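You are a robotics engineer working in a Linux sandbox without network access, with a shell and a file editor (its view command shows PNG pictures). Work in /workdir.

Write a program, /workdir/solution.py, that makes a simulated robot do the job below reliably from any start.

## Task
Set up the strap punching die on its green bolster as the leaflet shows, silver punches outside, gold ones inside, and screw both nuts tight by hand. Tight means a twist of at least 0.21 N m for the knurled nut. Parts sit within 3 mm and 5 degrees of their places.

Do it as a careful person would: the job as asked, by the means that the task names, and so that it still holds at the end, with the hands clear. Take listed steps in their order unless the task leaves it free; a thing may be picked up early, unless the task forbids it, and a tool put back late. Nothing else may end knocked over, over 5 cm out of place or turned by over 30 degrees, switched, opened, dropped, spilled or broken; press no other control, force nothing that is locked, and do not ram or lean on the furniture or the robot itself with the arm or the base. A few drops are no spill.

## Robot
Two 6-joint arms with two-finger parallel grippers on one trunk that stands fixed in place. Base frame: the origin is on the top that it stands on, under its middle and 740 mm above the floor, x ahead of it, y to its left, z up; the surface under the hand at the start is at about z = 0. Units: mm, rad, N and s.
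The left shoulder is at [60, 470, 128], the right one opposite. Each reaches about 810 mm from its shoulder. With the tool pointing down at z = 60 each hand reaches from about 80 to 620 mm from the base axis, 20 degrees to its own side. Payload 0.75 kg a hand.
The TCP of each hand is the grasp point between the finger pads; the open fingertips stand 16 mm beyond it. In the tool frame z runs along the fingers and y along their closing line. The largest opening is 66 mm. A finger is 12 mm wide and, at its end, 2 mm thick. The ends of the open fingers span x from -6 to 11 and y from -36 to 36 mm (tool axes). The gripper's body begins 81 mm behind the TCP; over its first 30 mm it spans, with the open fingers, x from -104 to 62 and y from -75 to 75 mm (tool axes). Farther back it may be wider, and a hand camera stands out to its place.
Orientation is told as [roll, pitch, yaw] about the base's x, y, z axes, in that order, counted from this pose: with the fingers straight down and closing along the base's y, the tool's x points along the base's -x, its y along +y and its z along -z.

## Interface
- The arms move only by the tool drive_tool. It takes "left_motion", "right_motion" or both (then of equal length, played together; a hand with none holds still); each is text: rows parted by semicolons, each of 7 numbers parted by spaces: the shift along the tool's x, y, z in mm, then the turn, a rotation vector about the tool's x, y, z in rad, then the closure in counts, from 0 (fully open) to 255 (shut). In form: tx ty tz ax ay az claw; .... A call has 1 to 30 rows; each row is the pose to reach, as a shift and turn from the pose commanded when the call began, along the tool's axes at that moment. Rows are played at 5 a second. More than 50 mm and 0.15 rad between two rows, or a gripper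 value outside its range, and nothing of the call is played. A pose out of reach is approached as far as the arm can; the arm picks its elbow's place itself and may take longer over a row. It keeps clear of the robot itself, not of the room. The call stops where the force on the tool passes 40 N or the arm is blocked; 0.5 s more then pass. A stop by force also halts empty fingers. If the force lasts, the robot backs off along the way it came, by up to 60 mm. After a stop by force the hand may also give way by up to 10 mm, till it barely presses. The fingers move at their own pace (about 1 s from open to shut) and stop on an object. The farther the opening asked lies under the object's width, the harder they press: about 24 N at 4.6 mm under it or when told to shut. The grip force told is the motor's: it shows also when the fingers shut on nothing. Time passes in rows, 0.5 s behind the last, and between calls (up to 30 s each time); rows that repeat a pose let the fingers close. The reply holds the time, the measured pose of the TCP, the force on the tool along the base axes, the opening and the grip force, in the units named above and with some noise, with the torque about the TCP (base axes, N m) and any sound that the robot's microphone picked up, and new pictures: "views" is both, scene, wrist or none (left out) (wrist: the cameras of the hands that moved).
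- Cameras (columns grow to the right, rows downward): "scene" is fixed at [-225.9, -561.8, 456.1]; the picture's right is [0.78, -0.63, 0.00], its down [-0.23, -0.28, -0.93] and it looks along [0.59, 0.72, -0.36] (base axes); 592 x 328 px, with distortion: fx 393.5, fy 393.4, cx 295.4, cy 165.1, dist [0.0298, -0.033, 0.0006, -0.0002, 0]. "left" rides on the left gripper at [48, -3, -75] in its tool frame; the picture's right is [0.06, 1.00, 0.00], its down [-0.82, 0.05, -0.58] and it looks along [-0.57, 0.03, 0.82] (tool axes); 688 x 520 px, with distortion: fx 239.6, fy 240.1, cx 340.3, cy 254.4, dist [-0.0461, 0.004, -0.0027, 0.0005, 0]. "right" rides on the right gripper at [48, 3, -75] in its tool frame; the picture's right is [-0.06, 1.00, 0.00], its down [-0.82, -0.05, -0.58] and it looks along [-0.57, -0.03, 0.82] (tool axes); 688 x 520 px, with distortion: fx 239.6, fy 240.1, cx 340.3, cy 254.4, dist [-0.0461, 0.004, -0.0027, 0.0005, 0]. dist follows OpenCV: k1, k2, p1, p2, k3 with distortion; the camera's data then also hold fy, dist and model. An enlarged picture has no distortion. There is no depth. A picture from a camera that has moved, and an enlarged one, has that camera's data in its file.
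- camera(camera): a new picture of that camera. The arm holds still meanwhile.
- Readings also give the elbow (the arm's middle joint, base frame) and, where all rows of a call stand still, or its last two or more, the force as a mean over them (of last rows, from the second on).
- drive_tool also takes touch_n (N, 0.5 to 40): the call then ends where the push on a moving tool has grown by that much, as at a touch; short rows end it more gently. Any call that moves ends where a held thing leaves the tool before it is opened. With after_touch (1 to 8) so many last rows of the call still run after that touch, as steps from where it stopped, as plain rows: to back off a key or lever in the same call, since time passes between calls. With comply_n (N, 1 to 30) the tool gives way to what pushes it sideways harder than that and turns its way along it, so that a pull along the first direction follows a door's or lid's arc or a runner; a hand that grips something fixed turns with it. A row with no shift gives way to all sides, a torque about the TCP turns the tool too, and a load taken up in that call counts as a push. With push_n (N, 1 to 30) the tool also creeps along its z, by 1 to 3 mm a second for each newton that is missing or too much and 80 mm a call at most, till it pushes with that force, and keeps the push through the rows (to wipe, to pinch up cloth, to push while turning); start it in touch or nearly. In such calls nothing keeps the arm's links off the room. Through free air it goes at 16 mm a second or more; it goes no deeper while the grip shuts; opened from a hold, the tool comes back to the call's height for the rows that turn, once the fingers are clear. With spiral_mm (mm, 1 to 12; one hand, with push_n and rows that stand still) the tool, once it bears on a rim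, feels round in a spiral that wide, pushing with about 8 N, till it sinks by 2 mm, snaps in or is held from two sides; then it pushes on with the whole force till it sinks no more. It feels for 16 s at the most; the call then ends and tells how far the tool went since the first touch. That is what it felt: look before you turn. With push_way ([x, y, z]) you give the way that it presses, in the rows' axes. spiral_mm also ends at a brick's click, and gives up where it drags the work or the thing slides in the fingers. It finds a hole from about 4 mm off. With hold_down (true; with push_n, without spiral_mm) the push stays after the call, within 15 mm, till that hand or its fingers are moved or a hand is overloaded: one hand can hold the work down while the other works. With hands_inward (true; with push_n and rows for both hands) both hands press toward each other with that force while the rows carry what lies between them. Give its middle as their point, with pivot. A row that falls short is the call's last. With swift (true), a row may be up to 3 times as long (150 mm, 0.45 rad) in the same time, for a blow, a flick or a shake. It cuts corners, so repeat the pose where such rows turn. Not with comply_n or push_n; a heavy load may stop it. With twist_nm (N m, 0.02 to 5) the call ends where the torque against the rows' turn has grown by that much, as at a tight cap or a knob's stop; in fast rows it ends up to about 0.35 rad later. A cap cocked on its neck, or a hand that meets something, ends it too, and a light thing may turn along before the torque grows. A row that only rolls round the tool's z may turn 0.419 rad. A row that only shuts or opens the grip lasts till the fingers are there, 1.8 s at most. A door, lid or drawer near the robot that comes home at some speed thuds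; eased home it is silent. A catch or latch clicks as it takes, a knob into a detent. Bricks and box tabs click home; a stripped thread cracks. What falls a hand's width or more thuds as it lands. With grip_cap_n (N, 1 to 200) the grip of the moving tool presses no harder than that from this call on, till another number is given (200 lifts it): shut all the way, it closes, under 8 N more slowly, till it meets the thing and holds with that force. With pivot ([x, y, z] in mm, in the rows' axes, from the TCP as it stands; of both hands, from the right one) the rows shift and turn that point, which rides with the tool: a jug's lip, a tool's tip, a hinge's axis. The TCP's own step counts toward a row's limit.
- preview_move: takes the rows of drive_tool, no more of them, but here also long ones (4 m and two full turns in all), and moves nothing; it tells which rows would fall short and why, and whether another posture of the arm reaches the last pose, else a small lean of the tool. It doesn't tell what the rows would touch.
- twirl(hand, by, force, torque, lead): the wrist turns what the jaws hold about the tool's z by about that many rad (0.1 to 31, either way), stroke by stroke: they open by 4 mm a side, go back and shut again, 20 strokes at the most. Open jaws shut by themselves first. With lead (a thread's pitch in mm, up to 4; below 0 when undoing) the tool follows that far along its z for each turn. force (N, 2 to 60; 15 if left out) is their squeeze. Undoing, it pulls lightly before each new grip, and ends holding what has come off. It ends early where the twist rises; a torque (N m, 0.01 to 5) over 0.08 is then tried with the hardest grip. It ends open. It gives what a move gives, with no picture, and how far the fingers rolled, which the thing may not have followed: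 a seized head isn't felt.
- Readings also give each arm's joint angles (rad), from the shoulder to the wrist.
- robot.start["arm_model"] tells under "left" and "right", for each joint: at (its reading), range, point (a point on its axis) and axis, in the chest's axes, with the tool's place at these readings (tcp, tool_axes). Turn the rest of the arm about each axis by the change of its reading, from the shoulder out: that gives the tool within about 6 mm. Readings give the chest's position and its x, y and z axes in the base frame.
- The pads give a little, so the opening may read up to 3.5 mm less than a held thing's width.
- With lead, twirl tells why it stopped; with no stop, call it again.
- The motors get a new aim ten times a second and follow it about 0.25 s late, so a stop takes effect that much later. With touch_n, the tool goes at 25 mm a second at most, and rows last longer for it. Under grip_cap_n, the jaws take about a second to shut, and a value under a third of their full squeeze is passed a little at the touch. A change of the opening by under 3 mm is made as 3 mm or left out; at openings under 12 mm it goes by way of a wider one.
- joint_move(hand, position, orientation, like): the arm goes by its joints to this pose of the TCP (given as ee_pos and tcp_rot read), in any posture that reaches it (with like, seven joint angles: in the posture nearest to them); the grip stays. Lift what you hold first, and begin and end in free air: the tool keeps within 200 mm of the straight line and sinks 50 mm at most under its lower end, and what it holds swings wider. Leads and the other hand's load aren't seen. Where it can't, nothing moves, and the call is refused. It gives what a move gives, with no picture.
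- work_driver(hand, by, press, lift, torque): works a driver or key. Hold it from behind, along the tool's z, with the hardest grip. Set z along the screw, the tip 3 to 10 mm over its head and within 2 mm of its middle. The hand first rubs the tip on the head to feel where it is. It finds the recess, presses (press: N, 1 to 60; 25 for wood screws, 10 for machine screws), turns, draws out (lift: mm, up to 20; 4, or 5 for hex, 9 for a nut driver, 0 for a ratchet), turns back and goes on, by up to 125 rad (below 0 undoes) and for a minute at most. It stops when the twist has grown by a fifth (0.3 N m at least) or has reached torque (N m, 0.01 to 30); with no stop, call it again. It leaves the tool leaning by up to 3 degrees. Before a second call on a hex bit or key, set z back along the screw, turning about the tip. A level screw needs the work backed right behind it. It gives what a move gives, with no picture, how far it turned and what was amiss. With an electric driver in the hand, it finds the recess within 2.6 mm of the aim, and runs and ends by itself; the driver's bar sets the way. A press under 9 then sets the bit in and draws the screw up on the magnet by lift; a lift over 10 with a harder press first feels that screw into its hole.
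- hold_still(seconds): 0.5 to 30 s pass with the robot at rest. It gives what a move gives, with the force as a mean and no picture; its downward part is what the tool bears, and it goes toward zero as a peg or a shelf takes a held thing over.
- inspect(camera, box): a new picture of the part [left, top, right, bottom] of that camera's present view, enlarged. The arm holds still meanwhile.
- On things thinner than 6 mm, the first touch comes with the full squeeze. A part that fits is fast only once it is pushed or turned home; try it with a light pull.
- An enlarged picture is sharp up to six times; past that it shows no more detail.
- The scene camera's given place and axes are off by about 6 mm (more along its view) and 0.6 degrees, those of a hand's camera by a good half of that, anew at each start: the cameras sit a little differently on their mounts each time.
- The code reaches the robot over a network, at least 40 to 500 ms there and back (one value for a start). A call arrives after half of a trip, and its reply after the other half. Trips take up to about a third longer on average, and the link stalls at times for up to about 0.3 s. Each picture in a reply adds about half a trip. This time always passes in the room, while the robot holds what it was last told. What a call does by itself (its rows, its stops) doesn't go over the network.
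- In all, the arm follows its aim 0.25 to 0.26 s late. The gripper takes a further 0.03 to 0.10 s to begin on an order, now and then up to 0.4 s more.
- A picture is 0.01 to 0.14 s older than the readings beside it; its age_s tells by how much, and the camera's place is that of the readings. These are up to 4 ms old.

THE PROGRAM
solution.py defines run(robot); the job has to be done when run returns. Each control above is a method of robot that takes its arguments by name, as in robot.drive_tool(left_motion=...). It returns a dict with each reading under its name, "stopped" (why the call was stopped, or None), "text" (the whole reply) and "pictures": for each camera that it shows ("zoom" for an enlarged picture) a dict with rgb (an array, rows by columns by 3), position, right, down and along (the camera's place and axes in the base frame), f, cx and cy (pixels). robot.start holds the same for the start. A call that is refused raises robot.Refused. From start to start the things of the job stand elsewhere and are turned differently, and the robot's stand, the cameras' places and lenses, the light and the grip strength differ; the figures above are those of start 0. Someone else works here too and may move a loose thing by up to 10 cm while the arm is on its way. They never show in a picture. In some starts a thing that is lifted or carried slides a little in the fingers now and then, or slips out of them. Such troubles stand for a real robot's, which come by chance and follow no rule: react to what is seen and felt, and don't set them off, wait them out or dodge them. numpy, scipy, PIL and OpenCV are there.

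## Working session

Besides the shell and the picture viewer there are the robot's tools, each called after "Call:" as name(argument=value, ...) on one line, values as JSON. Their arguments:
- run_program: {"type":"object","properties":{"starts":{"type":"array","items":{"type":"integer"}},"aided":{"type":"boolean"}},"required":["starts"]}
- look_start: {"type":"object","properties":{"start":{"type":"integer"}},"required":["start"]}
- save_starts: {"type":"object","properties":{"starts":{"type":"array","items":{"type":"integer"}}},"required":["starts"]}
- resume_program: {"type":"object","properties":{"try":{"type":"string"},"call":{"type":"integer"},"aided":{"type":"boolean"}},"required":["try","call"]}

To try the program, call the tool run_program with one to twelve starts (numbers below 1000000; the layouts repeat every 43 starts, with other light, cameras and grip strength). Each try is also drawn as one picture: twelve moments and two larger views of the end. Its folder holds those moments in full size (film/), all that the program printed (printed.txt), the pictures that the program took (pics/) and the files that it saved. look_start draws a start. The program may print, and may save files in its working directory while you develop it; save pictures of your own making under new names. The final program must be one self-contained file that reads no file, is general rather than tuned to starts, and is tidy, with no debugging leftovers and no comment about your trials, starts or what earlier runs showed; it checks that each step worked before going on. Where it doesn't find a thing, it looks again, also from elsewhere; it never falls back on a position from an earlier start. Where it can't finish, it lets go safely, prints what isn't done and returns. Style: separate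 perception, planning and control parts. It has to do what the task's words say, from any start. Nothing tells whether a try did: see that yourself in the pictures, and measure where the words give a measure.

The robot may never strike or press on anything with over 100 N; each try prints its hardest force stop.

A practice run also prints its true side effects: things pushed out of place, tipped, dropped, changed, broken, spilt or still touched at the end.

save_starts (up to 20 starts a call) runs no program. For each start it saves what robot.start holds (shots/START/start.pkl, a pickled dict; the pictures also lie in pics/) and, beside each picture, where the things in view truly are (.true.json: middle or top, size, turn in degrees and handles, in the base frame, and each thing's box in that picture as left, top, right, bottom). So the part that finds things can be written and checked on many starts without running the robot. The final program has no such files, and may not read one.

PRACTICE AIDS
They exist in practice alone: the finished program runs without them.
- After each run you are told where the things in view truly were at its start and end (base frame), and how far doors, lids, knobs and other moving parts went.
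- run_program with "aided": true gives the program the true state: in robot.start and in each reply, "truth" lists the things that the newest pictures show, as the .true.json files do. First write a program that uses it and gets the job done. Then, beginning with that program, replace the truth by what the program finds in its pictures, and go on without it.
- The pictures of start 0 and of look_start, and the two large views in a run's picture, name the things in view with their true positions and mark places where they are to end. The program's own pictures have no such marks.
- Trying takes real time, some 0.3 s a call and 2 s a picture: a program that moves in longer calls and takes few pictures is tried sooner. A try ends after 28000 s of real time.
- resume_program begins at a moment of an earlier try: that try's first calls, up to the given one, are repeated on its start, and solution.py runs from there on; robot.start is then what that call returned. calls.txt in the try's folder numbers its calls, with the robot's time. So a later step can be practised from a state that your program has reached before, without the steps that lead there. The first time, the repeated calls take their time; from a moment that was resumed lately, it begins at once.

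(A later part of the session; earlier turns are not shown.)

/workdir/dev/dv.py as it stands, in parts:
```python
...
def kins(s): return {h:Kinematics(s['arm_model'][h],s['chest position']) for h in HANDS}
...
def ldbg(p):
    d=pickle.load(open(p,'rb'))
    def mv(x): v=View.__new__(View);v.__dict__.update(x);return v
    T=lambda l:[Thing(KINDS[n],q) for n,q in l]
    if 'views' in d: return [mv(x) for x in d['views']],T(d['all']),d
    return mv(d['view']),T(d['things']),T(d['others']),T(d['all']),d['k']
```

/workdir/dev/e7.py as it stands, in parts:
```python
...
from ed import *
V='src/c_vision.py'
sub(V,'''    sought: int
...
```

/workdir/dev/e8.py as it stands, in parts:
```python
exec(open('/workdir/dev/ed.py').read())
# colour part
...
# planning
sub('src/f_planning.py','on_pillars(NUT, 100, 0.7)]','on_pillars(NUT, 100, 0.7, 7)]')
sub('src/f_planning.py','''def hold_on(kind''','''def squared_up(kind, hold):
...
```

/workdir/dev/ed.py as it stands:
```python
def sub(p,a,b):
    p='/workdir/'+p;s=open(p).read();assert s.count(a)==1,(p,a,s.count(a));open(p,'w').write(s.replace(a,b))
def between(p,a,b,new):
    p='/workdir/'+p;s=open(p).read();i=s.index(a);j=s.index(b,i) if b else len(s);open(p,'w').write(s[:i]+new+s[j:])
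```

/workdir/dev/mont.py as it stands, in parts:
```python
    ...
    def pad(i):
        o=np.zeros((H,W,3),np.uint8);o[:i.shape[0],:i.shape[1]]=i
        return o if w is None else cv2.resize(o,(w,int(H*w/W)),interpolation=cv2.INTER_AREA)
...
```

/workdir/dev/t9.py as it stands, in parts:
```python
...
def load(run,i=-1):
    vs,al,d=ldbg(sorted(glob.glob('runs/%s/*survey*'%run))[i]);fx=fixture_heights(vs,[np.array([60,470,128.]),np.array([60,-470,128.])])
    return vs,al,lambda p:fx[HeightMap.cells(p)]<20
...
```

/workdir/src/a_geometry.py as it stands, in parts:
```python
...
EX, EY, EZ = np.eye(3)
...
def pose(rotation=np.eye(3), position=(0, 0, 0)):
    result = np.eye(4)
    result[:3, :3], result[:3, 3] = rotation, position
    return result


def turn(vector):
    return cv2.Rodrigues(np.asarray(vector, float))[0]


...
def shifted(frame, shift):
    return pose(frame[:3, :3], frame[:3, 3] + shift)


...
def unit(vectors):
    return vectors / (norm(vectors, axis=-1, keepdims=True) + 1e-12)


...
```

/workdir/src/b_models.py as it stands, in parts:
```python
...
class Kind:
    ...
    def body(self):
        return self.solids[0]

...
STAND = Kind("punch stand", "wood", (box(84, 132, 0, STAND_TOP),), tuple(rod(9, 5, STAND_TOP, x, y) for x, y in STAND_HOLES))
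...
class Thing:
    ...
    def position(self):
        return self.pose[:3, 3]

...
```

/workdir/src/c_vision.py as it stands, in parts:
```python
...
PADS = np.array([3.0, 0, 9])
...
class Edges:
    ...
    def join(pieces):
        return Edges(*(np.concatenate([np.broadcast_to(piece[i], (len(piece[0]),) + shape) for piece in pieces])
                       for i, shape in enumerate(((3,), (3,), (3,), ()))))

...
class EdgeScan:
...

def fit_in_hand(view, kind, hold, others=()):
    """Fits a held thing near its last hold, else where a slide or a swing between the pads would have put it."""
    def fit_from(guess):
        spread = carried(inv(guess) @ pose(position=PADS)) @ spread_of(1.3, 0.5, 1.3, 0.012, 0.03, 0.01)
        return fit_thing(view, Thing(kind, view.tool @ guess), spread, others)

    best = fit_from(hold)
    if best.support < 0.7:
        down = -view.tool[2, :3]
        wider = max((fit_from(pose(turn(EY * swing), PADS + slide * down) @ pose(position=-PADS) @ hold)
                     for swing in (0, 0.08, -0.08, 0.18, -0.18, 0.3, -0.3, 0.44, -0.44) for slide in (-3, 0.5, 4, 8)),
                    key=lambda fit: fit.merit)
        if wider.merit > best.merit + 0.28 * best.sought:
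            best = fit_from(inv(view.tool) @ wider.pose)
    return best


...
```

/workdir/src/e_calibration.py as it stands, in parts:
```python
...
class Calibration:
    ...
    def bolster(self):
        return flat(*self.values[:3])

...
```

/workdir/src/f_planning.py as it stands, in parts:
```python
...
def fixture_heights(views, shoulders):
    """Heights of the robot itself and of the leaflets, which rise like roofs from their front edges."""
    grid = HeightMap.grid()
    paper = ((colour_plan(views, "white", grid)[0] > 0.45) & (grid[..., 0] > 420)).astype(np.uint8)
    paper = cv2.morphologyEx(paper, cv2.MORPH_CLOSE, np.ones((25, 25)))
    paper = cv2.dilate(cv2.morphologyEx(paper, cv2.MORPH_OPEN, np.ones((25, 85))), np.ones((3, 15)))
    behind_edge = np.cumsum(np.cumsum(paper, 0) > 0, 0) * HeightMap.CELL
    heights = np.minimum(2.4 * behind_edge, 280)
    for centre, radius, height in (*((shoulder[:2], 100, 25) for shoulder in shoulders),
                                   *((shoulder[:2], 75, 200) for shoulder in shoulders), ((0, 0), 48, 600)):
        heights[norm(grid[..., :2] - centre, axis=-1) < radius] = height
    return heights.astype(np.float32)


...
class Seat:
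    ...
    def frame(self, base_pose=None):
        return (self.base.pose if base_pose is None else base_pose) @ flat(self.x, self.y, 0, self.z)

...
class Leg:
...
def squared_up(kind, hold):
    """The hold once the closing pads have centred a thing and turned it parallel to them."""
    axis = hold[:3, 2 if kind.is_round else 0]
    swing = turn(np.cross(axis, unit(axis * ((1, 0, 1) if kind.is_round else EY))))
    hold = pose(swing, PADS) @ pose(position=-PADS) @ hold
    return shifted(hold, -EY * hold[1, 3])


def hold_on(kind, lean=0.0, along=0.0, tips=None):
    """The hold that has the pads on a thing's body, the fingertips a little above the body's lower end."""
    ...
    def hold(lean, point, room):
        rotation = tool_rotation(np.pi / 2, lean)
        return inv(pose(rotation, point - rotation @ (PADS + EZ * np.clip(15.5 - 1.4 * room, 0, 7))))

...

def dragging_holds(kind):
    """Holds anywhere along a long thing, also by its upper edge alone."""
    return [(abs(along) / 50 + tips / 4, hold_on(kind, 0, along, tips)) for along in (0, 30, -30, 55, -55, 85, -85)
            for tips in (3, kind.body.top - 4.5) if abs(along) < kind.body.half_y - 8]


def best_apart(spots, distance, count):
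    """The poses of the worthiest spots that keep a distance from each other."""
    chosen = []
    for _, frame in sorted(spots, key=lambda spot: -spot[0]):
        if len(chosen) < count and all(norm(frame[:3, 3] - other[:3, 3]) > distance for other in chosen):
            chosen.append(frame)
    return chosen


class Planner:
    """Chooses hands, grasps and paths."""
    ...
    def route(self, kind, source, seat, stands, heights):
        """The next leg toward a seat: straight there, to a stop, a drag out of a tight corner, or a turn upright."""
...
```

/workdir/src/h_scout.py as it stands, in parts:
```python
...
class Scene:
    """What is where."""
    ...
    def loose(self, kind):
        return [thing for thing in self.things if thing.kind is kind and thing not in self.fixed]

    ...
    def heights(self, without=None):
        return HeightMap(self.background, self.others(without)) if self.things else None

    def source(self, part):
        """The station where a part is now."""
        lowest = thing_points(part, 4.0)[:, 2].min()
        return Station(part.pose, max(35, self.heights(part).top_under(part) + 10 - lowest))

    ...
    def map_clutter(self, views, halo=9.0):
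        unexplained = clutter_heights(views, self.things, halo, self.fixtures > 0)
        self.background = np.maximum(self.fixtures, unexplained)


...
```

```bash
cd /workdir; python3 - <<'E'
exec(open('dev/ed.py').read())
sub('src/f_planning.py','np.ones((25, 85))), np.ones((3, 15)))','np.ones((25, 85))), np.ones((3, 65)))')
between('src/f_planning.py','def dragging_holds(','def best_apart','''def dragging_holds(kind):
    """Holds anywhere along a long thing, also by its upper edge alone or canted away from something tall beside it."""
    return [(abs(along) / 50 + tips / 4 + 20 * abs(cant), pose(turn(EX * cant), PADS) @ pose(position=-PADS) @ hold_on(kind, 0, along, tips))
            for along in (0, 30, -30, 55, -55, 85, -85) if abs(along) < kind.body.half_y - 8
            for tips, cant in ((3, 0), (kind.body.top - 4.5, 0), (4.5, 0.11), (4.5, -0.11))]


''')
E
cat src/a_geometry.py | sed -n 1,80p
cat > dev/t24.py <<'E'
exec(open('/workdir/dev/dv.py').read())
import multiprocessing as mp,os
s=pickle.load(open(glob.glob('shots/*/start.pkl')[0],'rb'));K=kins(s);P=Planner(K)
def one(d):
    vs,al,_=ldbg(d+'/dbg_014_survey.pkl');sc=Scene();sc.bolster.pose=al[0].pose;al[0]=sc.bolster;sc.fixtures=fixture_heights(vs,[k.shoulder for k in K.values()]);sc.things=al;sc.map_clutter(vs);out=[]
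    h=sc.heights().heights
    for step in sc.steps:
        kind=step[0].kind
        for seat,part in zip(step,sc.loose(kind)):
            if not kind.is_round:
                t0=time.time()
                for i in range(3):
                    leg=P.route(kind,sc.source(part),seat,sc.loose(STAND),sc.heights(part))
                    out.append('%s%s %.1f%s'%(kind.name.split()[1],'' if i else part.position[:2].round(),leg.cost,' drag%.2f'%leg.take.hold[2,0] if leg.dragged else ''))
                    if not leg.end or leg.end.seat: break
                    part.pose=leg.end.pose
            part.pose=seat.frame();seat.part=part
    im=cv2.applyColorMap(np.clip(h*3,0,255).astype(np.uint8),cv2.COLORMAP_JET)[::-1,::-1][80:400]
    return d[5:]+' '+' | '.join(out),cv2.resize(im,None,fx=.45,fy=.45,interpolation=cv2.INTER_AREA)
seen={}
for d in sorted(os.path.dirname(f) for f in glob.glob('runs/01[4-9]*/dbg_014_survey.pkl')): seen[d.split('start')[1]]=d
ims=[]
with mp.Pool(2) as p:
    for r,im in p.imap(one,seen.values()): print(r,flush=True);ims.append(np.pad(im,((1,1),(1,1),(0,0))))
ims+=[ims[0]*0]*(-len(ims)%4);cv2.imwrite('/tmp/m.png',np.vstack([np.hstack(ims[i:i+4]) for i in range(0,len(ims),4)]))
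E
rm -f /tmp/m.png; time python3 dev/t24.py
```

```text
"""Sets up the strap punching die with two arms, guided by the hand cameras.

Sections: geometry, models of the things, perception, planning, control, the job.
Lengths are in mm and angles in rad; a pose is a 4 x 4 matrix.
"""
import copy
import functools
import itertools
from dataclasses import dataclass, replace

import cv2
import numpy as np
from numpy.linalg import inv, norm
from scipy.optimize import least_squares, linear_sum_assignment
from scipy.spatial.transform import Rotation

# ======================================================================================
# Geometry
# ======================================================================================

EX, EY, EZ = np.eye(3)
TOOL_DOWN = np.diag([-1.0, 1.0, -1.0])
HANDS = ("left", "right")


def pose(rotation=np.eye(3), position=(0, 0, 0)):
    result = np.eye(4)
    result[:3, :3], result[:3, 3] = rotation, position
    return result


def turn(vector):
    return cv2.Rodrigues(np.asarray(vector, float))[0]


def to_pose(six):
    """Pose from a shift and a rotation vector."""
    return pose(turn(six[3:]), six[:3])


def to_six(frame):
    return np.r_[frame[:3, 3], Rotation.from_matrix(frame[:3, :3]).as_rotvec()]


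def flat(x, y, yaw=0.0, z=0.0):
    """Pose of a thing that stands level."""
    return pose(turn(EZ * yaw), (x, y, z))


def shifted(frame, shift):
    return pose(frame[:3, :3], frame[:3, 3] + shift)


def apply(frame, points):
    return np.asarray(points, float) @ frame[:3, :3].T + frame[:3, 3]


def carried(frame):
    """Turns a small shift and turn, told in a frame, into the same motion told in the frame that holds it."""
    rotation, result = frame[:3, :3], np.zeros((6, 6))
    result[:3, :3] = result[3:, 3:] = rotation
    result[:3, 3:] = np.cross(frame[:3, 3], rotation.T).T
    return result


def unit(vectors):
    return vectors / (norm(vectors, axis=-1, keepdims=True) + 1e-12)


def wrap(angle, period=2 * np.pi):
    return (angle + period / 2) % period - period / 2


def yaw_of(frame):
    return np.arctan2(frame[1, 0], frame[0, 0])


def tilt_of(frame):
    return np.arccos(np.clip(frame[2, 2], -1, 1))

015_start1 pad[ 38. 113.] 5.9 | plate[401. -36.] 33.5 drag0.00 | plate 1.6 | bar[175.  16.] 0.4
014_start18 pad[183.  -1.] 0.2 | plate[265. 365.] 1.0 | bar[ 398. -153.] 19.1 drag-0.11 | bar 0.7
015_start4 pad[512. 387.] 5.1 | plate[434. 144.] 0.6 | bar[415. -90.] 2.7
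015_start5 pad[415. 381.] 0.1 | plate[239.  29.] 40.2 drag0.00 | plate 0.5 | bar[ 438. -237.] 1.1
017_start7 pad[167.  21.] 0.1 | plate[447. 271.] 1.2 | bar[ 443. -128.] 0.8
017_start0 pad[279. 254.] 6.1 drag0.00 | pad 0.2 | plate[452.  92.] 5.2 | bar[157. -14.] 0.1
015_start3 pad[229.  65.] 8.2 | plate[411.  59.] 9.4 drag0.00 | plate 3.4 | bar[ 437. -178.] 0.3
017_start6 pad[371. 214.] 4.4 | pad 0.1 | plate[429. -43.] 1.3 | bar[ 153. -258.] 0.2
017_start8 pad[180. 189.] 5.0 | pad 0.4 | plate[432. 155.] 4.4 | plate 0.1 | bar[ 458. -338.] 0.7
017_start9 pad[ 203. -140.] 0.1 | plate[392.  61.] 4.6 | plate 0.1 | bar[ 414. -202.] 4.8
017_start2 pad[119. 121.] 0.1 | plate[432. 262.] 0.2 | bar[ 436. -121.] 1.5
018_start16 pad[ 142. -101.] 0.1 | plate[443.   7.] 3.4 | bar[ 452. -264.] 0.6
018_start17 pad[159. 213.] 0.3 | plate[425. 156.] 1.1 | bar[ 447. -113.] 0.8
018_start19 pad[ 90. 147.] 5.8 | plate[403.  21.] 10.2 drag0.00 | plate 2.1 | bar[ 423. -219.] 0.3
018_start20 pad[393. 381.] 0.1 | plate[437. 181.] 1.1 | bar[422. -46.] 1.9
018_start21 pad[243. 211.] 0.2 | plate[433. 113.] 1.4 | bar[ 456. -128.] 0.4
018_start22 pad[176. -17.] 0.1 | plate[145. 236.] 1.2 | bar[ 443. -169.] 0.6
019_start23 pad[127. 107.] 0.1 | plate[425. 411.] 0.3 | bar[423. 127.] 0.5
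019_start24 pad[117. 269.] 0.2 | plate[326. 253.] 1.2 | bar[485. -89.] 8.8 drag0.11 | bar 0.6
019_start26 pad[ 28. 158.] 1.8 | plate[416. 114.] 7.7 | bar[ 383. -153.] 2.8
019_start27 pad[227. 272.] 0.2 | plate[396. 316.] 0.3 | bar[441. -67.] 3.3
019_start38 pad[317. 366.] 0.2 | plate[462. 197.] 0.2 | bar[ 464. -134.] 2.2
019_start39 pad[280. 321.] 0.1 | plate[447.  87.] 1.0 | bar[ 460. -168.] 0.9
real	1m12.156s
user	2m9.474s
sys	0m6.457s
```

View /tmp/m.png

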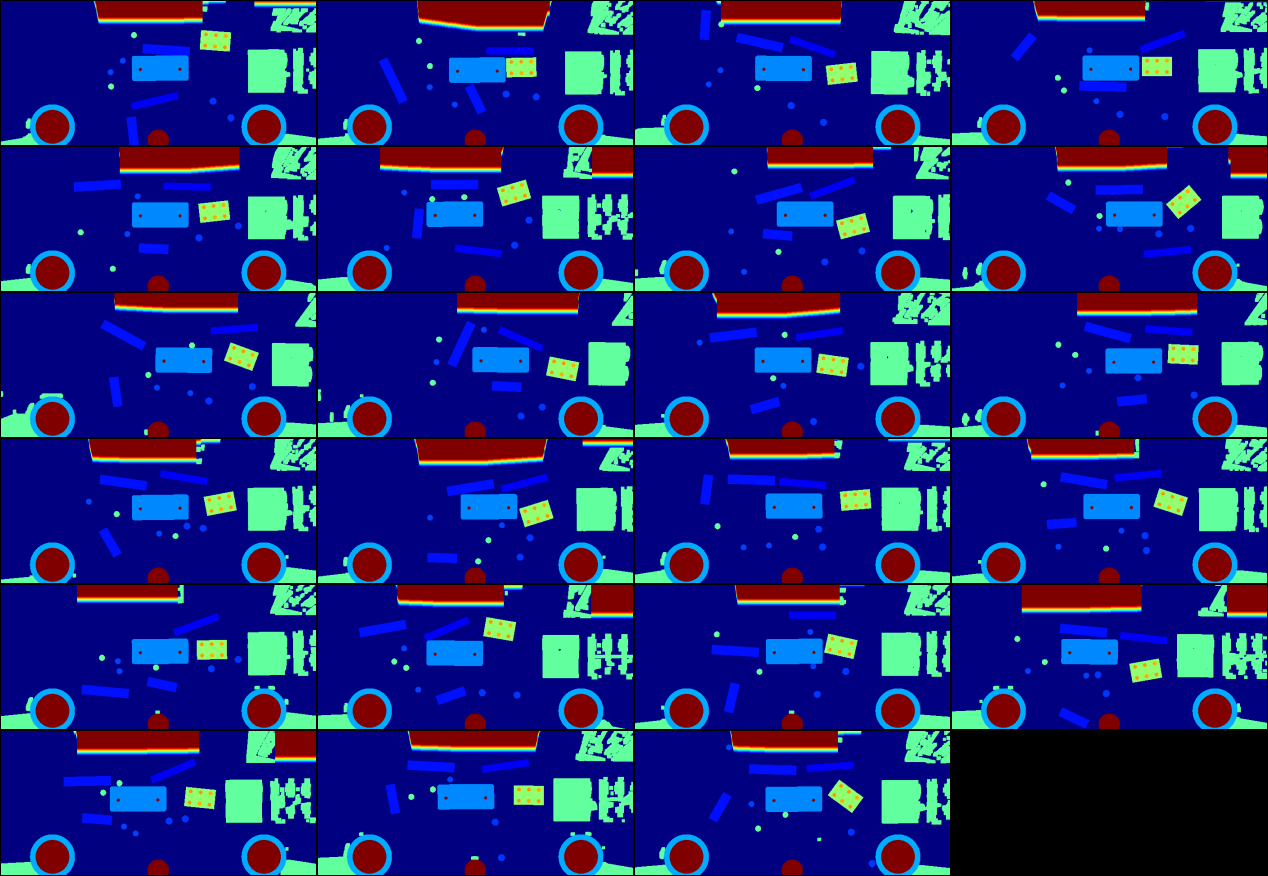

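```bash
cd /workdir; grep -n "cant\|(3, 65)" src/f_planning.py | cut -c1-170; grep -n "1.5 \* clarity" src/d_colour.py | cut -c1-100; python3 - <<'E'
exec(open('dev/ed.py').read())
between('src/f_planning.py','def dragging_holds(','def best_apart','''def dragging_holds(kind):
    """Holds anywhere along a long thing, also by its upper edge alone or canted away from something tall beside it."""
    return [(abs(along) / 50 + tips / 4 + 20 * abs(cant), swung(hold_on(kind, 0, along, tips), EX * cant))
            for along in (0, 30, -30, 55, -55, 85, -85) if abs(along) < kind.body.half_y - 8
            for tips, cant in ((3, 0), (kind.body.top - 4.5, 0), (4.5, 0.11), (4.5, -0.11))]


''')
sub('src/f_planning.py','''    swing = turn(np.cross(axis, unit(axis * ((1, 0, 1) if kind.is_round else EY))))
    hold = pose(swing, PADS) @ pose(position=-PADS) @ hold
''','''    hold = swung(hold, np.cross(axis, unit(axis * ((1, 0, 1) if kind.is_round else EY))))
''')
sub('src/c_vision.py','''def fit_in_hand(view''','''def swung(hold, swing):
    """A hold turned about the middle of the pads."""
    return pose(turn(swing), PADS) @ pose(position=-PADS) @ hold


def fit_in_hand(view''')
sub('src/c_vision.py','''fit_from(pose(turn(EY * swing), PADS + slide * down) @ pose(position=-PADS) @ hold)''','''fit_from(shifted(swung(hold, EY * swing), slide * down))''')
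E
cat src/g_control.py src/e_calibration.py; sed -n 80,140p src/a_geometry.py; python3 dev/build.py dev/harness.py; cp -r src keep/src_020
```

```text
91:    paper = cv2.dilate(cv2.morphologyEx(paper, cv2.MORPH_OPEN, np.ones((25, 85))), np.ones((3, 65)))
247:    """Holds anywhere along a long thing, also by its upper edge alone or canted away from something tall beside it."""
248:    return [(abs(along) / 50 + tips / 4 + 20 * abs(cant), pose(turn(EX * cant), PADS) @ pose(position=-PADS) @ hold_on(kind, 0, along, tips))
250:            for tips, cant in ((3, 0), (kind.body.top - 4.5, 0), (4.5, 0.11), (4.5, -0.11))]
156:            found.append((1.5 * clarity if kind is NUT else np.sqrt(min(score, 0.8) / 0.8) * sup
# ======================================================================================
# Control
# ======================================================================================


class Setback(Exception):
    """A step did not work out as planned."""


def eased(count):
    share = np.arange(1, count + 1) / count
    return share * share * (3 - 2 * share)


def between(start, end, share):
    step = to_six(inv(start) @ end)
    return start @ to_pose(step * share)


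class Arm:
    """Moves one hand to true poses, making up for the joints' offsets, sag and friction."""

    SAG = np.array([0, 40, 28, 45, 28, 0]) * 1e-6
    FRICTION = np.array([2.0, 11, 8, 3.5, 4, 4.7]) * 1e-3
    SHAKE = np.array([8.0, 26, 26, 16, 16, 16]) * 1e-3
    SHOULDER = np.eye(6)[1]

    def __init__(self, robot, hand, kinematics, calibration):
        self.robot, self.hand, self.kinematics, self.calibration = robot, hand, kinematics, calibration
        self.reading = dict(robot.start)
        self.claw = 0
        self.tint = np.ones(3)
        self.bias = np.zeros(6)
        self.command = self.aim = None

    def call(self, name, **arguments):
        try:
            reply = getattr(self.robot, name)(**arguments)
        except self.robot.Refused as refusal:
            raise Setback(f"the {self.hand} arm refused: {refusal}") from None
        self.reading.update(reply)
        return reply

    @property
    def read_tool(self):
        rotation = Rotation.from_euler("xyz", self.reading[f"{self.hand}_tcp_rot"]).as_matrix() @ TOOL_DOWN
        return pose(rotation, self.reading[f"{self.hand}_ee_pos"])

    @property
    def angles(self):
        return self.kinematics.inverse(self.read_tool) + self.calibration.offsets(self.hand)

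    @property
    def tool(self):
        return self.kinematics.forward(self.angles)

    @property
    def opening(self):
        return self.reading[f"{self.hand}_grip_width"]

    @property
    def twist(self):
        """The torque that the hand exerts about its own axis, clockwise as seen from the wrist."""
        return -float(self.read_tool[:3, 2] @ self.reading[f"{self.hand}_wrist_torque"])

    def look(self, box=None):
        if box is None:
            picture = self.call("camera", camera=self.hand)["pictures"][self.hand]
        else:
            picture = self.call("inspect", camera=self.hand, box=[int(edge) for edge in box])["pictures"]["zoom"]
        view = View(picture, self.hand, self.kinematics.inverse(self.read_tool), self.read_tool, self.opening)
        view.tint = self.tint
        return self.calibration.correct(view)

    def order_for(self, angles):
        """The pose to command so that the joints, but for friction, come to rest at these true angles."""
        lever = self.kinematics.jacobian(angles, self.kinematics.forward(angles)[:3, 3])[2]
        told = angles - self.calibration.offsets(self.hand) + self.SAG * lever + self.bias
        return self.kinematics.forward(self.kinematics.limited(told))

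    def anchor(self):
        """Makes the commanded pose known again; the hand must be in free air."""
        aim = self.angles
        order = self.order_for(aim)
        self.call("joint_move", hand=self.hand, position=order[:3, 3].tolist(),
                  orientation=Rotation.from_matrix(order[:3, :3] @ TOOL_DOWN).as_euler("xyz").tolist(),
                  like=list(self.reading[f"{self.hand}_joint angles"]))
        self.aim, self.command = aim, order

    def lose_track(self):
        """After a stop the robot takes the measured pose for the commanded one."""
        self.aim, self.command = self.angles, self.read_tool

    def rows(self, orders):
        steps = (to_six(inv(self.command) @ order) for order in orders)
        return ";".join(" ".join(f"{value:.5f}" for value in step) + f" {self.claw}" for step in steps)

    def play(self, orders, **options):
        for start in range(0, len(orders), 20):
            batch = orders[start:start + 20]
            reply = self.call("drive_tool", **{f"{self.hand}_motion": self.rows(batch)}, views="none", **options)
            self.command = batch[-1]
            if reply["stopped"] or "out of reach" in reply["text"] or norm((self.read_tool - self.command)[:3, 3]) > 50:
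                self.lose_track()
                raise Setback(f"the {self.hand} arm did not arrive: {reply['stopped'] or 'it fell short'}")

    def follow(self, path):
        """Moves through true joint angles, each joint led by its friction the way it is going."""
        steps = np.diff([self.aim, *path], axis=0)
        lead, orders = np.zeros(6), []
        for angles, step in zip(path, steps):
            lead = np.clip(lead + 3 * step, -self.FRICTION, self.FRICTION)
            orders.append(self.order_for(angles + lead))
        self.aim = path[-1]
        self.play(orders)

    def line(self, start, end, speed):
        """Joint angles along a straight line, at most so many mm a row apart."""
        step = to_six(inv(start) @ end)
        count = int(np.ceil(1.5 * max(norm(step[:3]) / speed, norm(step[3:]) / 0.1, 1)))
        return [self.kinematics.inverse(between(start, end, share)) for share in eased(count)]

    def sweep(self, start, end):
        """Joint angles on the direct way between two postures."""
        tools = [self.kinematics.forward(start + share * (end - start)) for share in np.linspace(0, 1, 9)]
        steps = np.array([to_six(inv(a) @ b) for a, b in zip(tools, tools[1:])])
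        count = int(np.ceil(12 * max(norm(steps[:, :3], axis=1).max() / 38, norm(steps[:, 3:], axis=1).max() / 0.12, 0.1)))
        return [start + share * (end - start) for share in eased(count)]

    def within_reach(self, tool):
        """The pose, drawn in toward the shoulder as far as is needed."""
        wrist = self.kinematics.wrist(tool)
        excess = norm(wrist[:2]) - np.sqrt(max(MAX_REACH ** 2 - wrist[2] ** 2, 1e4))
        return shifted(tool, -max(excess, 0) * unit(wrist * (1, 1, 0)))

    def glide(self, tool, speed=20.0):
        self.follow(self.line(self.kinematics.forward(self.aim), self.within_reach(tool), speed))

    def travel(self, goal, heights=None, load=None):
        """Up, across at the lowest height that is clear for the hand and the points of its load, and down."""
        start, goal = self.kinematics.forward(self.aim), self.within_reach(goal)
        hull = np.vstack([gripper_points(FULL_OPENING)] + ([] if load is None else [load]))
        lowest = max(start[2, 3], goal[2, 3])
        for level in np.arange(lowest, max(lowest + 1, 330), 12):
            ends = [self.within_reach(shifted(tool, EZ * (level - tool[2, 3]))) for tool in (start, goal)]
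            across = self.sweep(*(self.kinematics.inverse(end) for end in ends))
            if heights is None or all(heights.lets_pass(apply(self.kinematics.forward(angles), hull) - 12 * EZ)
                                      for angles in across):
                break
        up, down = (self.line(a, b, 30) if norm(a[:3, 3] - b[:3, 3]) > 0.5 else []
                    for a, b in ((start, ends[0]), (ends[1], goal)))
        self.follow(up + across + down)

    def steady(self, angles=None, size=1.0):
        """Eases the joints out of their friction with a dying wiggle, and learns from where they come to rest."""
        self.aim = self.aim if angles is None else angles
        shares = np.linspace(1, 0.12, 13) * (-1.0) ** np.arange(13)
        self.play([self.order_for(self.aim + share * size * self.SHAKE) for share in np.r_[0.5, -shares, 0]])

    def learn(self, gain=0.6):
        self.bias = np.clip(self.bias + gain * (self.aim - self.angles), -0.03, 0.03)

    def settle(self, tolerance=1.5):
        for _ in range(3):
            self.steady()
            miss = self.kinematics.forward(self.aim)[:3, 3] - self.tool[:3, 3]
            self.learn()
            if norm(miss * (1, 1, 0.5)) < tolerance:
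                break

    def raised(self, angles, height):
        """The posture with the shoulder alone turned, so that the tool comes up by about this much."""
        lever = self.kinematics.jacobian(angles, self.kinematics.forward(angles)[:3, 3])[2, 1]
        return angles + self.SHOULDER * height / lever

    def dip(self, depth):
        """Lowers the tool by the shoulder alone, which leaves the other joints where they have settled."""
        self.follow([self.raised(self.aim, -depth * share) for share in np.linspace(0.2, 1, 5)])

    def roll_to(self, angle, step=0.4, **options):
        """Turns the wrist's last joint alone; tells why it was stopped, if it was."""
        change = angle - self.aim[5]
        steps = np.linspace(0, change, min(int(abs(change) / step) + 2, 31))[1:]
        rows = ";".join(f"0 0 0 0 0 {each:.4f} {self.claw}" for each in steps)
        reply = self.call("drive_tool", **{f"{self.hand}_motion": rows}, views="none", **options)
        self.command = self.command @ flat(0, 0, change)
        self.aim = np.r_[self.aim[:5], angle]
        if reply["stopped"]:
            self.aim[5], self.command = self.angles[5], self.read_tool
            self.play([self.order_for(self.aim)])
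        return reply["stopped"]

    def set_opening(self, width):
        self.claw = int(np.clip(round(255 * (1 - width / FULL_OPENING)), 0, 255))

    def move_fingers(self, width):
        self.set_opening(width)
        self.play([self.command] * 3)


class Hands:
    """Lets one arm work while the other stands aside."""

    def __init__(self, arms, scene):
        self.arms, self.scene, self.working = arms, scene, None

    def park(self, arm):
        arm.set_opening(FULL_OPENING)
        arm.travel(pose(tool_rotation(0), (260, 440 * SIDES[HANDS.index(arm.hand)], 260)), self.scene.heights())

    def use(self, hand):
        if self.working and self.working.hand != hand:
            self.park(self.working)
        self.working = self.arms[hand]
        return self.working

    def go(self, hand, tool):
        """Brings an open hand to a pose."""
        arm = self.use(hand)
        arm.set_opening(FULL_OPENING)
        arm.travel(tool, self.scene.heights())
        return arm
# ======================================================================================
# Perception: where the hands and their cameras truly are
# ======================================================================================


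class Calibration:
    """Each arm's joint offsets and camera mount, and the bolster's place, from pictures of bolster and fingers."""

    EXPECTED = np.array([0.02, 0.012, 0.012, 0.05, 0.03, 0.04, 4, 3, 4, 0.006, 0.006, 0.006])
    UNMODELLED = np.array([0.4, 0.4, 0.4, 0.0015, 0.0015, 0.0015])
    CAMERA = pose(position=(48, 0, -75))

    def __init__(self, kinematics):
        self.kinematics = kinematics
        self.values = np.zeros(3 + 2 * 12)
        self.finger_fits, self.bolster_fits = {}, {}

    @property
    def bolster(self):
        return flat(*self.values[:3])

    def arm_values(self, hand, values=None):
        start = 3 + 12 * HANDS.index(hand)
        return (self.values if values is None else values)[start:start + 12]

    def offsets(self, hand):
        return self.arm_values(hand)[:6]

    def mount_error(self, hand, values=None):
        return self.CAMERA @ to_pose(self.arm_values(hand, values)[6:]) @ inv(self.CAMERA)

    def poses(self, view, values=None):
        tool = self.kinematics[view.hand].forward(view.angles + self.arm_values(view.hand, values)[:6])
        return tool, self.mount_error(view.hand, values) @ view.told_mount

    def correct(self, view):
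        view.tool, view.mount = self.poses(view)
        return view

    def add_fingers(self, views):
        """The open fingers stand out best in the lighter values of several pictures."""
        view = copy.copy(views[0])
        view.rgb = np.percentile([each.rgb for each in views], 70, axis=0)
        view.tool, view.mount = np.eye(4), view.told_mount
        edges = finger_edges(view.opening)
        fit = fit_edges(view, lambda _: edges, np.eye(4), spread_of(4, 4, 6, 0.003, 0.003, 0.003))
        fit = fit_edges(view, lambda _: edges, fit.pose, spread_of(1, 1, 2, 0.01, 0.01, 0.01))
        if fit.support > 0.7:
            self.finger_fits[view.hand] = (fit.pose, self.weights(fit, np.array([0.3, 0.2, 0.3] + [0.002] * 3)))
            self.arm_values(view.hand)[6:] = to_six(inv(self.CAMERA) @ inv(fit.pose) @ self.CAMERA)
        return fit

    def add_bolster(self, view, fit):
        self.bolster_fits[view] = (inv(view.camera) @ fit.pose, self.weights(fit, self.UNMODELLED))

    @staticmethod
    def weights(fit, noise):
        return inv(np.linalg.cholesky(inv(fit.information + 1e-6 * np.eye(6)) + np.diag(noise ** 2)))

    def misfits(self, values):
        bolster = flat(*values[:3])
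        result = [weights @ to_six(self.mount_error(hand, values) @ seen)
                  for hand, (seen, weights) in self.finger_fits.items()]
        for view, (seen, weights) in self.bolster_fits.items():
            tool, mount = self.poses(view, values)
            result.append(weights @ to_six(inv(tool @ mount @ seen) @ bolster))
        return np.concatenate(result + [values[3:] / np.tile(self.EXPECTED, 2)])

    def solve(self):
        if not self.values[:3].any():
            view, (seen, _) = next(iter(self.bolster_fits.items()))
            first = view.camera @ seen
            self.values[:3] = *first[:2, 3], yaw_of(first)
        scale = np.r_[5, 5, 0.02, self.EXPECTED, self.EXPECTED]
        for loss in ("soft_l1", "cauchy"):
            self.values = least_squares(self.misfits, self.values, loss=loss, f_scale=2.0, x_scale=scale,
                                        max_nfev=25).x


def calibrate_on_bolster(calibration, views):
    """Fits the bolster in every view that shows enough of it, first by its colour, then from the solution."""
    for view in views:
        if view in calibration.bolster_fits:
            continue
        calibration.correct(view)
        matches = plan_matches([view], BOLSTER, 1, (150, 470), (-350, 350))
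        if matches and matches[0][0] > 0.5:
            thing = Thing(BOLSTER, matches[0][1])
            thing.pose = fit_thing(view, thing, spread_of(4, 4, 8, 0.04, 0.04, 0.025)).pose
            fit = fit_thing(view, thing, spread_of(1.5, 1.5, 3, 0.02, 0.02, 0.01))
            if fit.support > 0.75 and fit.found > 150:
                calibration.add_bolster(view, fit)
    if not calibration.bolster_fits:
        return False
    calibration.solve()
    for size in (2.0, 1.0):
        for view in views:
            fit = fit_thing(calibration.correct(view), Thing(BOLSTER, calibration.bolster),
                            size * spread_of(1.5, 1.5, 1.5, 0.006, 0.006, 0.006))
            calibration.bolster_fits.pop(view, None)
            if fit.support > 0.7 and fit.found > 100:
                calibration.add_bolster(view, fit)
        calibration.solve()
    for view in views:
        calibration.correct(view)
    return bool(calibration.bolster_fits)


def tool_rotation(heading, lean=0.0):
    """Fingers down, the camera looking along the heading, the fingertips leaned that way."""
    return turn(EZ * heading) @ turn(-EY * lean) @ TOOL_DOWN


class Kinematics:
    """One arm in its own angles: waist, upper arm's rise, elbow, forearm roll, wrist pitch, wrist roll."""

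    FLANGE = np.array([[0.0, 0, 1], [0, 1, 0], [-1, 0, 0]])
    AXES = (EZ, -EY, EY, EX, EY, EX)

    def __init__(self, model, chest):
        points = np.array(model["point"])
        self.shoulder = points[1] + chest
        self.upper = norm(points[3] - points[1])
        self.fore = norm(points[5] - points[3])
        self.hand = norm(np.array(model["tcp"]) - points[5])
        self.links = (0, self.upper, self.fore, 0, 0, self.hand)
        self.roll_limit = model["range"][6][1]
        self.pitch_limit = model["range"][5][1]

    def chain(self, angles):
        """The tool's pose, and each joint's place and axis."""
        rotation, point, points, axes = np.eye(3), self.shoulder, [], []
        for axis, angle, link in zip(self.AXES, angles, self.links):
            points.append(point)
            axes.append(rotation @ axis)
            rotation = rotation @ turn(axis * angle)
            point = point + link * rotation[:, 0]
        return pose(rotation @ self.FLANGE, point), np.array(points), np.array(axes)

    def forward(self, angles):
        return self.chain(angles)[0]

    def jacobian(self, angles, point):
        """Shift of a point that rides with the tool, and the tool's turn, for each joint."""
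        _, points, axes = self.chain(angles)
        return np.vstack([np.cross(axes, point - points).T, axes.T])

    def limited(self, angles):
        """The posture with the wrist's joints kept off their ends."""
        ends = np.array([np.inf, np.inf, np.inf, np.inf, self.pitch_limit, self.roll_limit]) - 0.025
        return np.clip(angles, -ends, ends)

    def wrist(self, tool):
        return tool[:3, 3] - self.hand * tool[:3, 2] - self.shoulder

    def inverse(self, tool):
        wrist = self.wrist(tool)
        reach = min(norm(wrist), self.upper + self.fore - 0.01)
        waist = np.arctan2(wrist[1], wrist[0])
        at_shoulder, at_wrist = (np.arccos(np.clip((a * a + reach * reach - b * b) / (2 * a * reach), -1, 1))
                                 for a, b in ((self.upper, self.fore), (self.fore, self.upper)))
        rise = np.arctan2(wrist[2], norm(wrist[:2])) + at_shoulder
        elbow = at_shoulder + at_wrist
        rest = (turn(EZ * waist) @ turn(EY * (elbow - rise))).T @ tool[:3, :3] @ self.FLANGE.T
        return np.array([waist, rise, elbow, np.arctan2(rest[1, 0], -rest[2, 0]),
                         np.arccos(np.clip(rest[0, 0], -1, 1)), np.arctan2(rest[0, 1], rest[0, 2])])
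```

Call:
run_program(starts=[24,25,28,29,30,31])

```text
start 24: the program ran to its end; ended at 553 s after 270 calls; force stops 0; side effects: none; picture: runs/020_start24/film.png
truly, at the start (base frame, mm): cutting pad middle [118.0, 270.0, 6.0], turned 167.0 degrees; guide plate middle [324.0, 252.0, 6.0], turned -94.0 degrees; striker bar middle [481.0, -91.0, 5.0], turned -90.0 degrees; wide hole punch middle [376.0, -181.0, 34.0], turned -103.0 degrees; fine hole punch middle [367.0, -224.0, 34.0], turned -103.0 degrees; fine hole punch middle [328.0, -170.0, 34.0], turned -103.0 degrees; wide hole punch middle [308.0, -256.0, 34.0], turned -103.0 degrees; gauge peg middle [318.0, -213.0, 45.0], turned -103.0 degrees; spacer bush middle [253.0, -94.0, 8.0], turned -145.0 degrees; die spring middle [230.0, 144.0, 20.0], turned -60.0 degrees; gauge peg middle [357.0, -267.0, 45.0], turned -103.0 degrees; spacer bush middle [406.0, -81.0, 8.0], turned -166.0 degrees; die spring middle [398.0, 333.0, 20.0], turned 99.0 degrees; knurled nut middle [129.0, -112.0, 8.0], turned 111.0 degrees; knurled nut middle [231.0, -239.0, 8.0], turned 9.0 degrees; punch stand middle [342.0, -219.0, 22.0], turned -103.0 degrees
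truly, at the end (base frame, mm): cutting pad middle [315.0, -8.0, 26.0], turned 90.0 degrees; guide plate middle [324.0, 252.0, 6.0], turned -94.0 degrees; striker bar middle [481.0, -91.0, 5.0], turned -90.0 degrees; wide hole punch middle [376.0, -181.0, 34.0], turned -103.0 degrees; fine hole punch middle [367.0, -224.0, 34.0], turned -103.0 degrees; fine hole punch middle [328.0, -170.0, 34.0], turned -103.0 degrees; wide hole punch middle [308.0, -256.0, 34.0], turned -103.0 degrees; gauge peg middle [318.0, -213.0, 45.0], turned -103.0 degrees; spacer bush middle [253.0, -94.0, 8.0], turned -145.0 degrees; die spring middle [230.0, 144.0, 20.0], turned -60.0 degrees; gauge peg middle [357.0, -267.0, 45.0], turned -103.0 degrees; spacer bush middle [406.0, -81.0, 8.0], turned -166.0 degrees; die spring middle [398.0, 333.0, 20.0], turned 99.0 degrees; knurled nut middle [129.0, -112.0, 8.0], turned 111.0 degrees; knurled nut middle [231.0, -239.0, 8.0], turned 9.0 degrees; slotted loop middle [260.0, -420.0, 24.0], turned -1.0 degrees
Setback: the left arm did not arrive: stopped in row 3 (left hand): the held thing left the tool; the commanded pose is now the measured one
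Setback: the cutting pad is not where it was
Setback: the cutting pad is not where it was
Setback: the cutting pad is not where it was
Setback: the cutting pad is not where it was
Setback: the cutting pad is not where it was
Stopped: the cutting pad could not be fitted. Not done: cutting pad, gauge peg, gauge peg, spacer bush, spacer bush, guide plate, gold punch, gold punch, silver punch, silver punch, die spring, die spring, striker bar, knurled nut, knurled nut.
real 898 s, cpu 139 s, 409 MB

start 25: the program ran to its end; ended at 1230 s after 630 calls; force stops 0; side effects: none; picture: runs/020_start25/film.png
truly, at the start (base frame, mm): cutting pad middle [435.0, 350.0, 6.0], turned 82.0 degrees; guide plate middle [428.0, 95.0, 6.0], turned -107.0 degrees; striker bar middle [435.0, -261.0, 5.0], turned -75.0 degrees; wide hole punch middle [315.0, -187.0, 34.0], turned -85.0 degrees; fine hole punch middle [319.0, -231.0, 34.0], turned -85.0 degrees; fine hole punch middle [265.0, -192.0, 34.0], turned -85.0 degrees; wide hole punch middle [273.0, -279.0, 34.0], turned -85.0 degrees; gauge peg middle [269.0, -236.0, 45.0], turned -85.0 degrees; die spring middle [255.0, 239.0, 20.0], turned 163.0 degrees; gauge peg middle [323.0, -275.0, 45.0], turned -85.0 degrees; spacer bush middle [198.0, 4.0, 8.0], turned -22.0 degrees; die spring middle [244.0, 102.0, 20.0], turned -99.0 degrees; punch stand middle [294.0, -233.0, 22.0], turned -85.0 degrees; leaflet middle [606.0, 33.0, 133.0], turned -89.0 degrees; slotted loop middle [350.0, -420.0, 24.0], turned 1.0 degrees; slotted loop middle [260.0, -420.0, 24.0], turned -1.0 degrees
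truly, at the end (base frame, mm): cutting pad middle [315.0, -10.0, 24.0], turned 90.0 degrees; guide plate middle [315.0, -10.0, 44.0], turned -90.0 degrees; striker bar middle [315.0, -10.0, 95.0], turned -90.0 degrees; wide hole punch middle [315.0, 38.0, 59.0], turned -60.0 degrees; fine hole punch middle [315.0, -26.0, 59.0], turned -88.0 degrees; fine hole punch middle [315.0, 6.0, 59.0], turned -60.0 degrees; wide hole punch middle [315.0, -58.0, 59.0], turned -30.0 degrees; gauge peg middle [357.0, -50.0, 23.0], turned -135.0 degrees; die spring middle [315.0, 78.0, 70.0], turned 126.0 degrees; gauge peg middle [357.0, 30.0, 23.0], turned 45.0 degrees; spacer bush middle [315.0, -98.0, 30.0], turned -11.0 degrees; die spring middle [315.0, -98.0, 70.0], turned -68.0 degrees; knurled nut middle [315.0, 78.0, 107.0], turned 150.0 degrees; knurled nut middle [315.0, -98.0, 107.0], turned 17.0 degrees; slotted loop middle [260.0, -420.0, 24.0], turned -1.0 degrees; slotted loop middle [260.0, -480.0, 24.0], turned 1.0 degrees
The die is set up and both nuts are tight.
real 2108 s, cpu 69 s, 331 MB

start 28: the program ran to its end; ended at 1272 s after 677 calls; force stops 0; side effects: none; picture: runs/020_start28/film.png
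truly, at the start (base frame, mm): cutting pad middle [288.0, 265.0, 6.0], turned -141.0 degrees; guide plate middle [417.0, 120.0, 6.0], turned -96.0 degrees; striker bar middle [449.0, -122.0, 5.0], turned -83.0 degrees; wide hole punch middle [295.0, -166.0, 34.0], turned -63.0 degrees; fine hole punch middle [315.0, -205.0, 34.0], turned -63.0 degrees; fine hole punch middle [250.0, -188.0, 34.0], turned -63.0 degrees; wide hole punch middle [290.0, -267.0, 34.0], turned -63.0 degrees; gauge peg middle [270.0, -228.0, 45.0], turned -63.0 degrees; spacer bush middle [216.0, 144.0, 8.0], turned 122.0 degrees; die spring middle [165.0, -33.0, 20.0], turned -12.0 degrees; gauge peg middle [334.0, -244.0, 45.0], turned -63.0 degrees; spacer bush middle [386.0, -101.0, 8.0], turned -5.0 degrees; die spring middle [240.0, 14.0, 20.0], turned 133.0 degrees; knurled nut middle [167.0, -122.0, 8.0], turned 101.0 degrees; knurled nut middle [310.0, -362.0, 8.0], turned -34.0 degrees; punch stand middle [292.0, -216.0, 22.0], turned -63.0 degrees
truly, at the end (base frame, mm): cutting pad middle [315.0, -10.0, 24.0], turned 90.0 degrees; guide plate middle [315.0, -10.0, 44.0], turned -90.0 degrees; striker bar middle [315.0, -10.0, 95.0], turned -90.0 degrees; wide hole punch middle [315.0, -59.0, 59.0], turned -30.0 degrees; fine hole punch middle [315.0, -26.0, 59.0], turned -89.0 degrees; fine hole punch middle [315.0, 5.0, 59.0], turned -59.0 degrees; wide hole punch middle [316.0, 38.0, 59.0], turned -14.0 degrees; gauge peg middle [357.0, -50.0, 23.0], turned 60.0 degrees; spacer bush middle [315.0, 78.0, 30.0], turned 95.0 degrees; die spring middle [315.0, -98.0, 70.0], turned -11.0 degrees; gauge peg middle [357.0, 30.0, 23.0], turned 30.0 degrees; spacer bush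 middle [315.0, -98.0, 30.0], turned 103.0 degrees; die spring middle [315.0, 78.0, 70.0], turned 58.0 degrees; knurled nut middle [315.0, 78.0, 107.0], turned 108.0 degrees; knurled nut middle [315.0, -98.0, 107.0], turned -61.0 degrees; slotted loop middle [260.0, -420.0, 24.0], turned -1.0 degrees
The die is set up and both nuts are tight.
real 2131 s, cpu 77 s, 317 MB

start 29: the program ran to its end; ended at 1225 s after 636 calls; force stops 0; side effects: none; picture: runs/020_start29/film.png
truly, at the start (base frame, mm): cutting pad middle [183.0, 182.0, 6.0], turned 137.0 degrees; guide plate middle [452.0, 87.0, 6.0], turned -97.0 degrees; striker bar middle [203.0, -9.0, 5.0], turned -82.0 degrees; wide hole punch middle [290.0, -183.0, 34.0], turned -85.0 degrees; fine hole punch middle [294.0, -227.0, 34.0], turned -85.0 degrees; fine hole punch middle [240.0, -188.0, 34.0], turned -85.0 degrees; wide hole punch middle [248.0, -276.0, 34.0], turned -85.0 degrees; gauge peg middle [244.0, -232.0, 45.0], turned -85.0 degrees; spacer bush middle [380.0, 208.0, 8.0], turned -95.0 degrees; die spring middle [305.0, 260.0, 20.0], turned -156.0 degrees; gauge peg middle [298.0, -271.0, 45.0], turned -85.0 degrees; spacer bush middle [323.0, 158.0, 8.0], turned -30.0 degrees; die spring middle [306.0, 352.0, 20.0], turned 141.0 degrees; knurled nut middle [118.0, -216.0, 8.0], turned 121.0 degrees; knurled nut middle [185.0, -329.0, 8.0], turned 22.0 degrees; punch stand middle [269.0, -230.0, 22.0], turned -85.0 degrees
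truly, at the end (base frame, mm): cutting pad middle [315.0, -10.0, 24.0], turned 90.0 degrees; guide plate middle [315.0, -10.0, 44.0], turned -90.0 degrees; striker bar middle [315.0, -11.0, 95.0], turned -90.0 degrees; fine hole punch middle [315.0, -27.0, 59.0], turned -89.0 degrees; fine hole punch middle [315.0, 5.0, 59.0], turned -59.0 degrees; wide hole punch middle [315.0, -58.0, 59.0], turned -60.0 degrees; gauge peg middle [357.0, -50.0, 23.0], turned -120.0 degrees; die spring middle [315.0, -98.0, 70.0], turned -173.0 degrees; gauge peg middle [357.0, 30.0, 23.0], turned 30.0 degrees; spacer bush middle [315.0, -98.0, 30.0], turned -58.0 degrees; die spring middle [315.0, 78.0, 70.0], turned 95.0 degrees; knurled nut middle [315.0, 78.0, 107.0], turned 67.0 degrees; knurled nut middle [315.0, -98.0, 107.0], turned 45.0 degrees; slotted loop middle [260.0, -420.0, 24.0], turned -1.0 degrees; slotted loop middle [260.0, -480.0, 24.0], turned 1.0 degrees; slotted loop middle [350.0, -420.0, 24.0], turned 1.0 degrees
The die is set up and both nuts are tight.
real 2272 s, cpu 70 s, 317 MB

start 30: the program ran to its end; ended at 1385 s after 674 calls; force stops 0; side effects: none; picture: runs/020_start30/film.png
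truly, at the start (base frame, mm): cutting pad middle [316.0, 348.0, 6.0], turned -121.0 degrees; guide plate middle [507.0, 380.0, 6.0], turned -177.0 degrees; striker bar middle [153.0, 142.0, 5.0], turned -149.0 degrees; wide hole punch middle [455.0, -115.0, 34.0], turned -94.0 degrees; fine hole punch middle [453.0, -159.0, 34.0], turned -94.0 degrees; fine hole punch middle [406.0, -112.0, 34.0], turned -94.0 degrees; wide hole punch middle [400.0, -199.0, 34.0], turned -94.0 degrees; gauge peg middle [403.0, -155.0, 45.0], turned -94.0 degrees; spacer bush middle [315.0, 193.0, 8.0], turned -155.0 degrees; die spring middle [435.0, 209.0, 20.0], turned 156.0 degrees; gauge peg middle [450.0, -203.0, 45.0], turned -94.0 degrees; spacer bush middle [390.0, 62.0, 8.0], turned 39.0 degrees; die spring middle [406.0, -19.0, 20.0], turned -7.0 degrees; knurled nut middle [251.0, -191.0, 8.0], turned 138.0 degrees; knurled nut middle [271.0, -250.0, 8.0], turned -161.0 degrees; punch stand middle [428.0, -157.0, 22.0], turned -94.0 degrees
truly, at the end (base frame, mm): cutting pad middle [316.0, 40.0, 24.0], turned 90.0 degrees; guide plate middle [315.0, 40.0, 44.0], turned -90.0 degrees; striker bar middle [315.0, 40.0, 95.0], turned -90.0 degrees; wide hole punch middle [315.0, 88.0, 59.0], turned -44.0 degrees; fine hole punch middle [315.0, 24.0, 59.0], turned -90.0 degrees; fine hole punch middle [314.0, 55.0, 59.0], turned -45.0 degrees; wide hole punch middle [315.0, -8.0, 59.0], turned -45.0 degrees; gauge peg middle [357.0, 0.0, 23.0], turned -135.0 degrees; spacer bush middle [315.0, -48.0, 30.0], turned -113.0 degrees; die spring middle [315.0, 128.0, 70.0], turned 126.0 degrees; gauge peg middle [357.0, 80.0, 23.0], turned -105.0 degrees; spacer bush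 middle [314.0, 128.0, 30.0], turned 147.0 degrees; die spring middle [315.0, -48.0, 70.0], turned 48.0 degrees; knurled nut middle [315.0, 128.0, 107.0], turned -176.0 degrees; knurled nut middle [315.0, -48.0, 107.0], turned -171.0 degrees; slotted loop middle [260.0, -430.0, 24.0], turned 1.0 degrees
The die is set up and both nuts are tight.
real 2334 s, cpu 71 s, 318 MB

start 31: the program ran to its end; ended at 1260 s after 629 calls; force stops 0; side effects: none; picture: runs/020_start31/film.png
truly, at the start (base frame, mm): cutting pad middle [323.0, 326.0, 6.0], turned 18.0 degrees; guide plate middle [458.0, -1.0, 6.0], turned 81.0 degrees; striker bar middle [445.0, -268.0, 5.0], turned -106.0 degrees; wide hole punch middle [346.0, -206.0, 34.0], turned -85.0 degrees; fine hole punch middle [350.0, -250.0, 34.0], turned -85.0 degrees; fine hole punch middle [297.0, -211.0, 34.0], turned -85.0 degrees; wide hole punch middle [304.0, -298.0, 34.0], turned -85.0 degrees; gauge peg middle [300.0, -255.0, 45.0], turned -85.0 degrees; spacer bush middle [331.0, 136.0, 8.0], turned -105.0 degrees; die spring middle [462.0, 199.0, 20.0], turned -50.0 degrees; gauge peg middle [354.0, -294.0, 45.0], turned -85.0 degrees; spacer bush middle [251.0, 208.0, 8.0], turned -10.0 degrees; die spring middle [226.0, -16.0, 20.0], turned 45.0 degrees; knurled nut middle [96.0, -35.0, 8.0], turned -178.0 degrees; knurled nut middle [98.0, -118.0, 8.0], turned -159.0 degrees; punch stand middle [325.0, -252.0, 22.0], turned -85.0 degrees
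truly, at the end (base frame, mm): cutting pad middle [315.0, -9.0, 24.0], turned -90.0 degrees; guide plate middle [315.0, -10.0, 44.0], turned 90.0 degrees; striker bar middle [315.0, -10.0, 95.0], turned -90.0 degrees; wide hole punch middle [316.0, -58.0, 59.0], turned -45.0 degrees; fine hole punch middle [315.0, -26.0, 59.0], turned -90.0 degrees; fine hole punch middle [315.0, 6.0, 59.0], turned -60.0 degrees; wide hole punch middle [315.0, 38.0, 59.0], turned -32.0 degrees; gauge peg middle [357.0, 30.0, 23.0], turned 30.0 degrees; spacer bush middle [315.0, -98.0, 30.0], turned -101.0 degrees; die spring middle [315.0, 78.0, 70.0], turned -63.0 degrees; gauge peg middle [357.0, -50.0, 23.0], turned -121.0 degrees; die spring middle [315.0, -99.0, 70.0], turned 82.0 degrees; knurled nut middle [315.0, 78.0, 107.0], turned 169.0 degrees; knurled nut middle [315.0, -98.0, 107.0], turned 176.0 degrees; slotted loop middle [260.0, -420.0, 24.0], turned -1.0 degrees; slotted loop middle [260.0, -480.0, 24.0], turned 1.0 degrees
The die is set up and both nuts are tight.
real 2269 s, cpu 70 s, 318 MB
```

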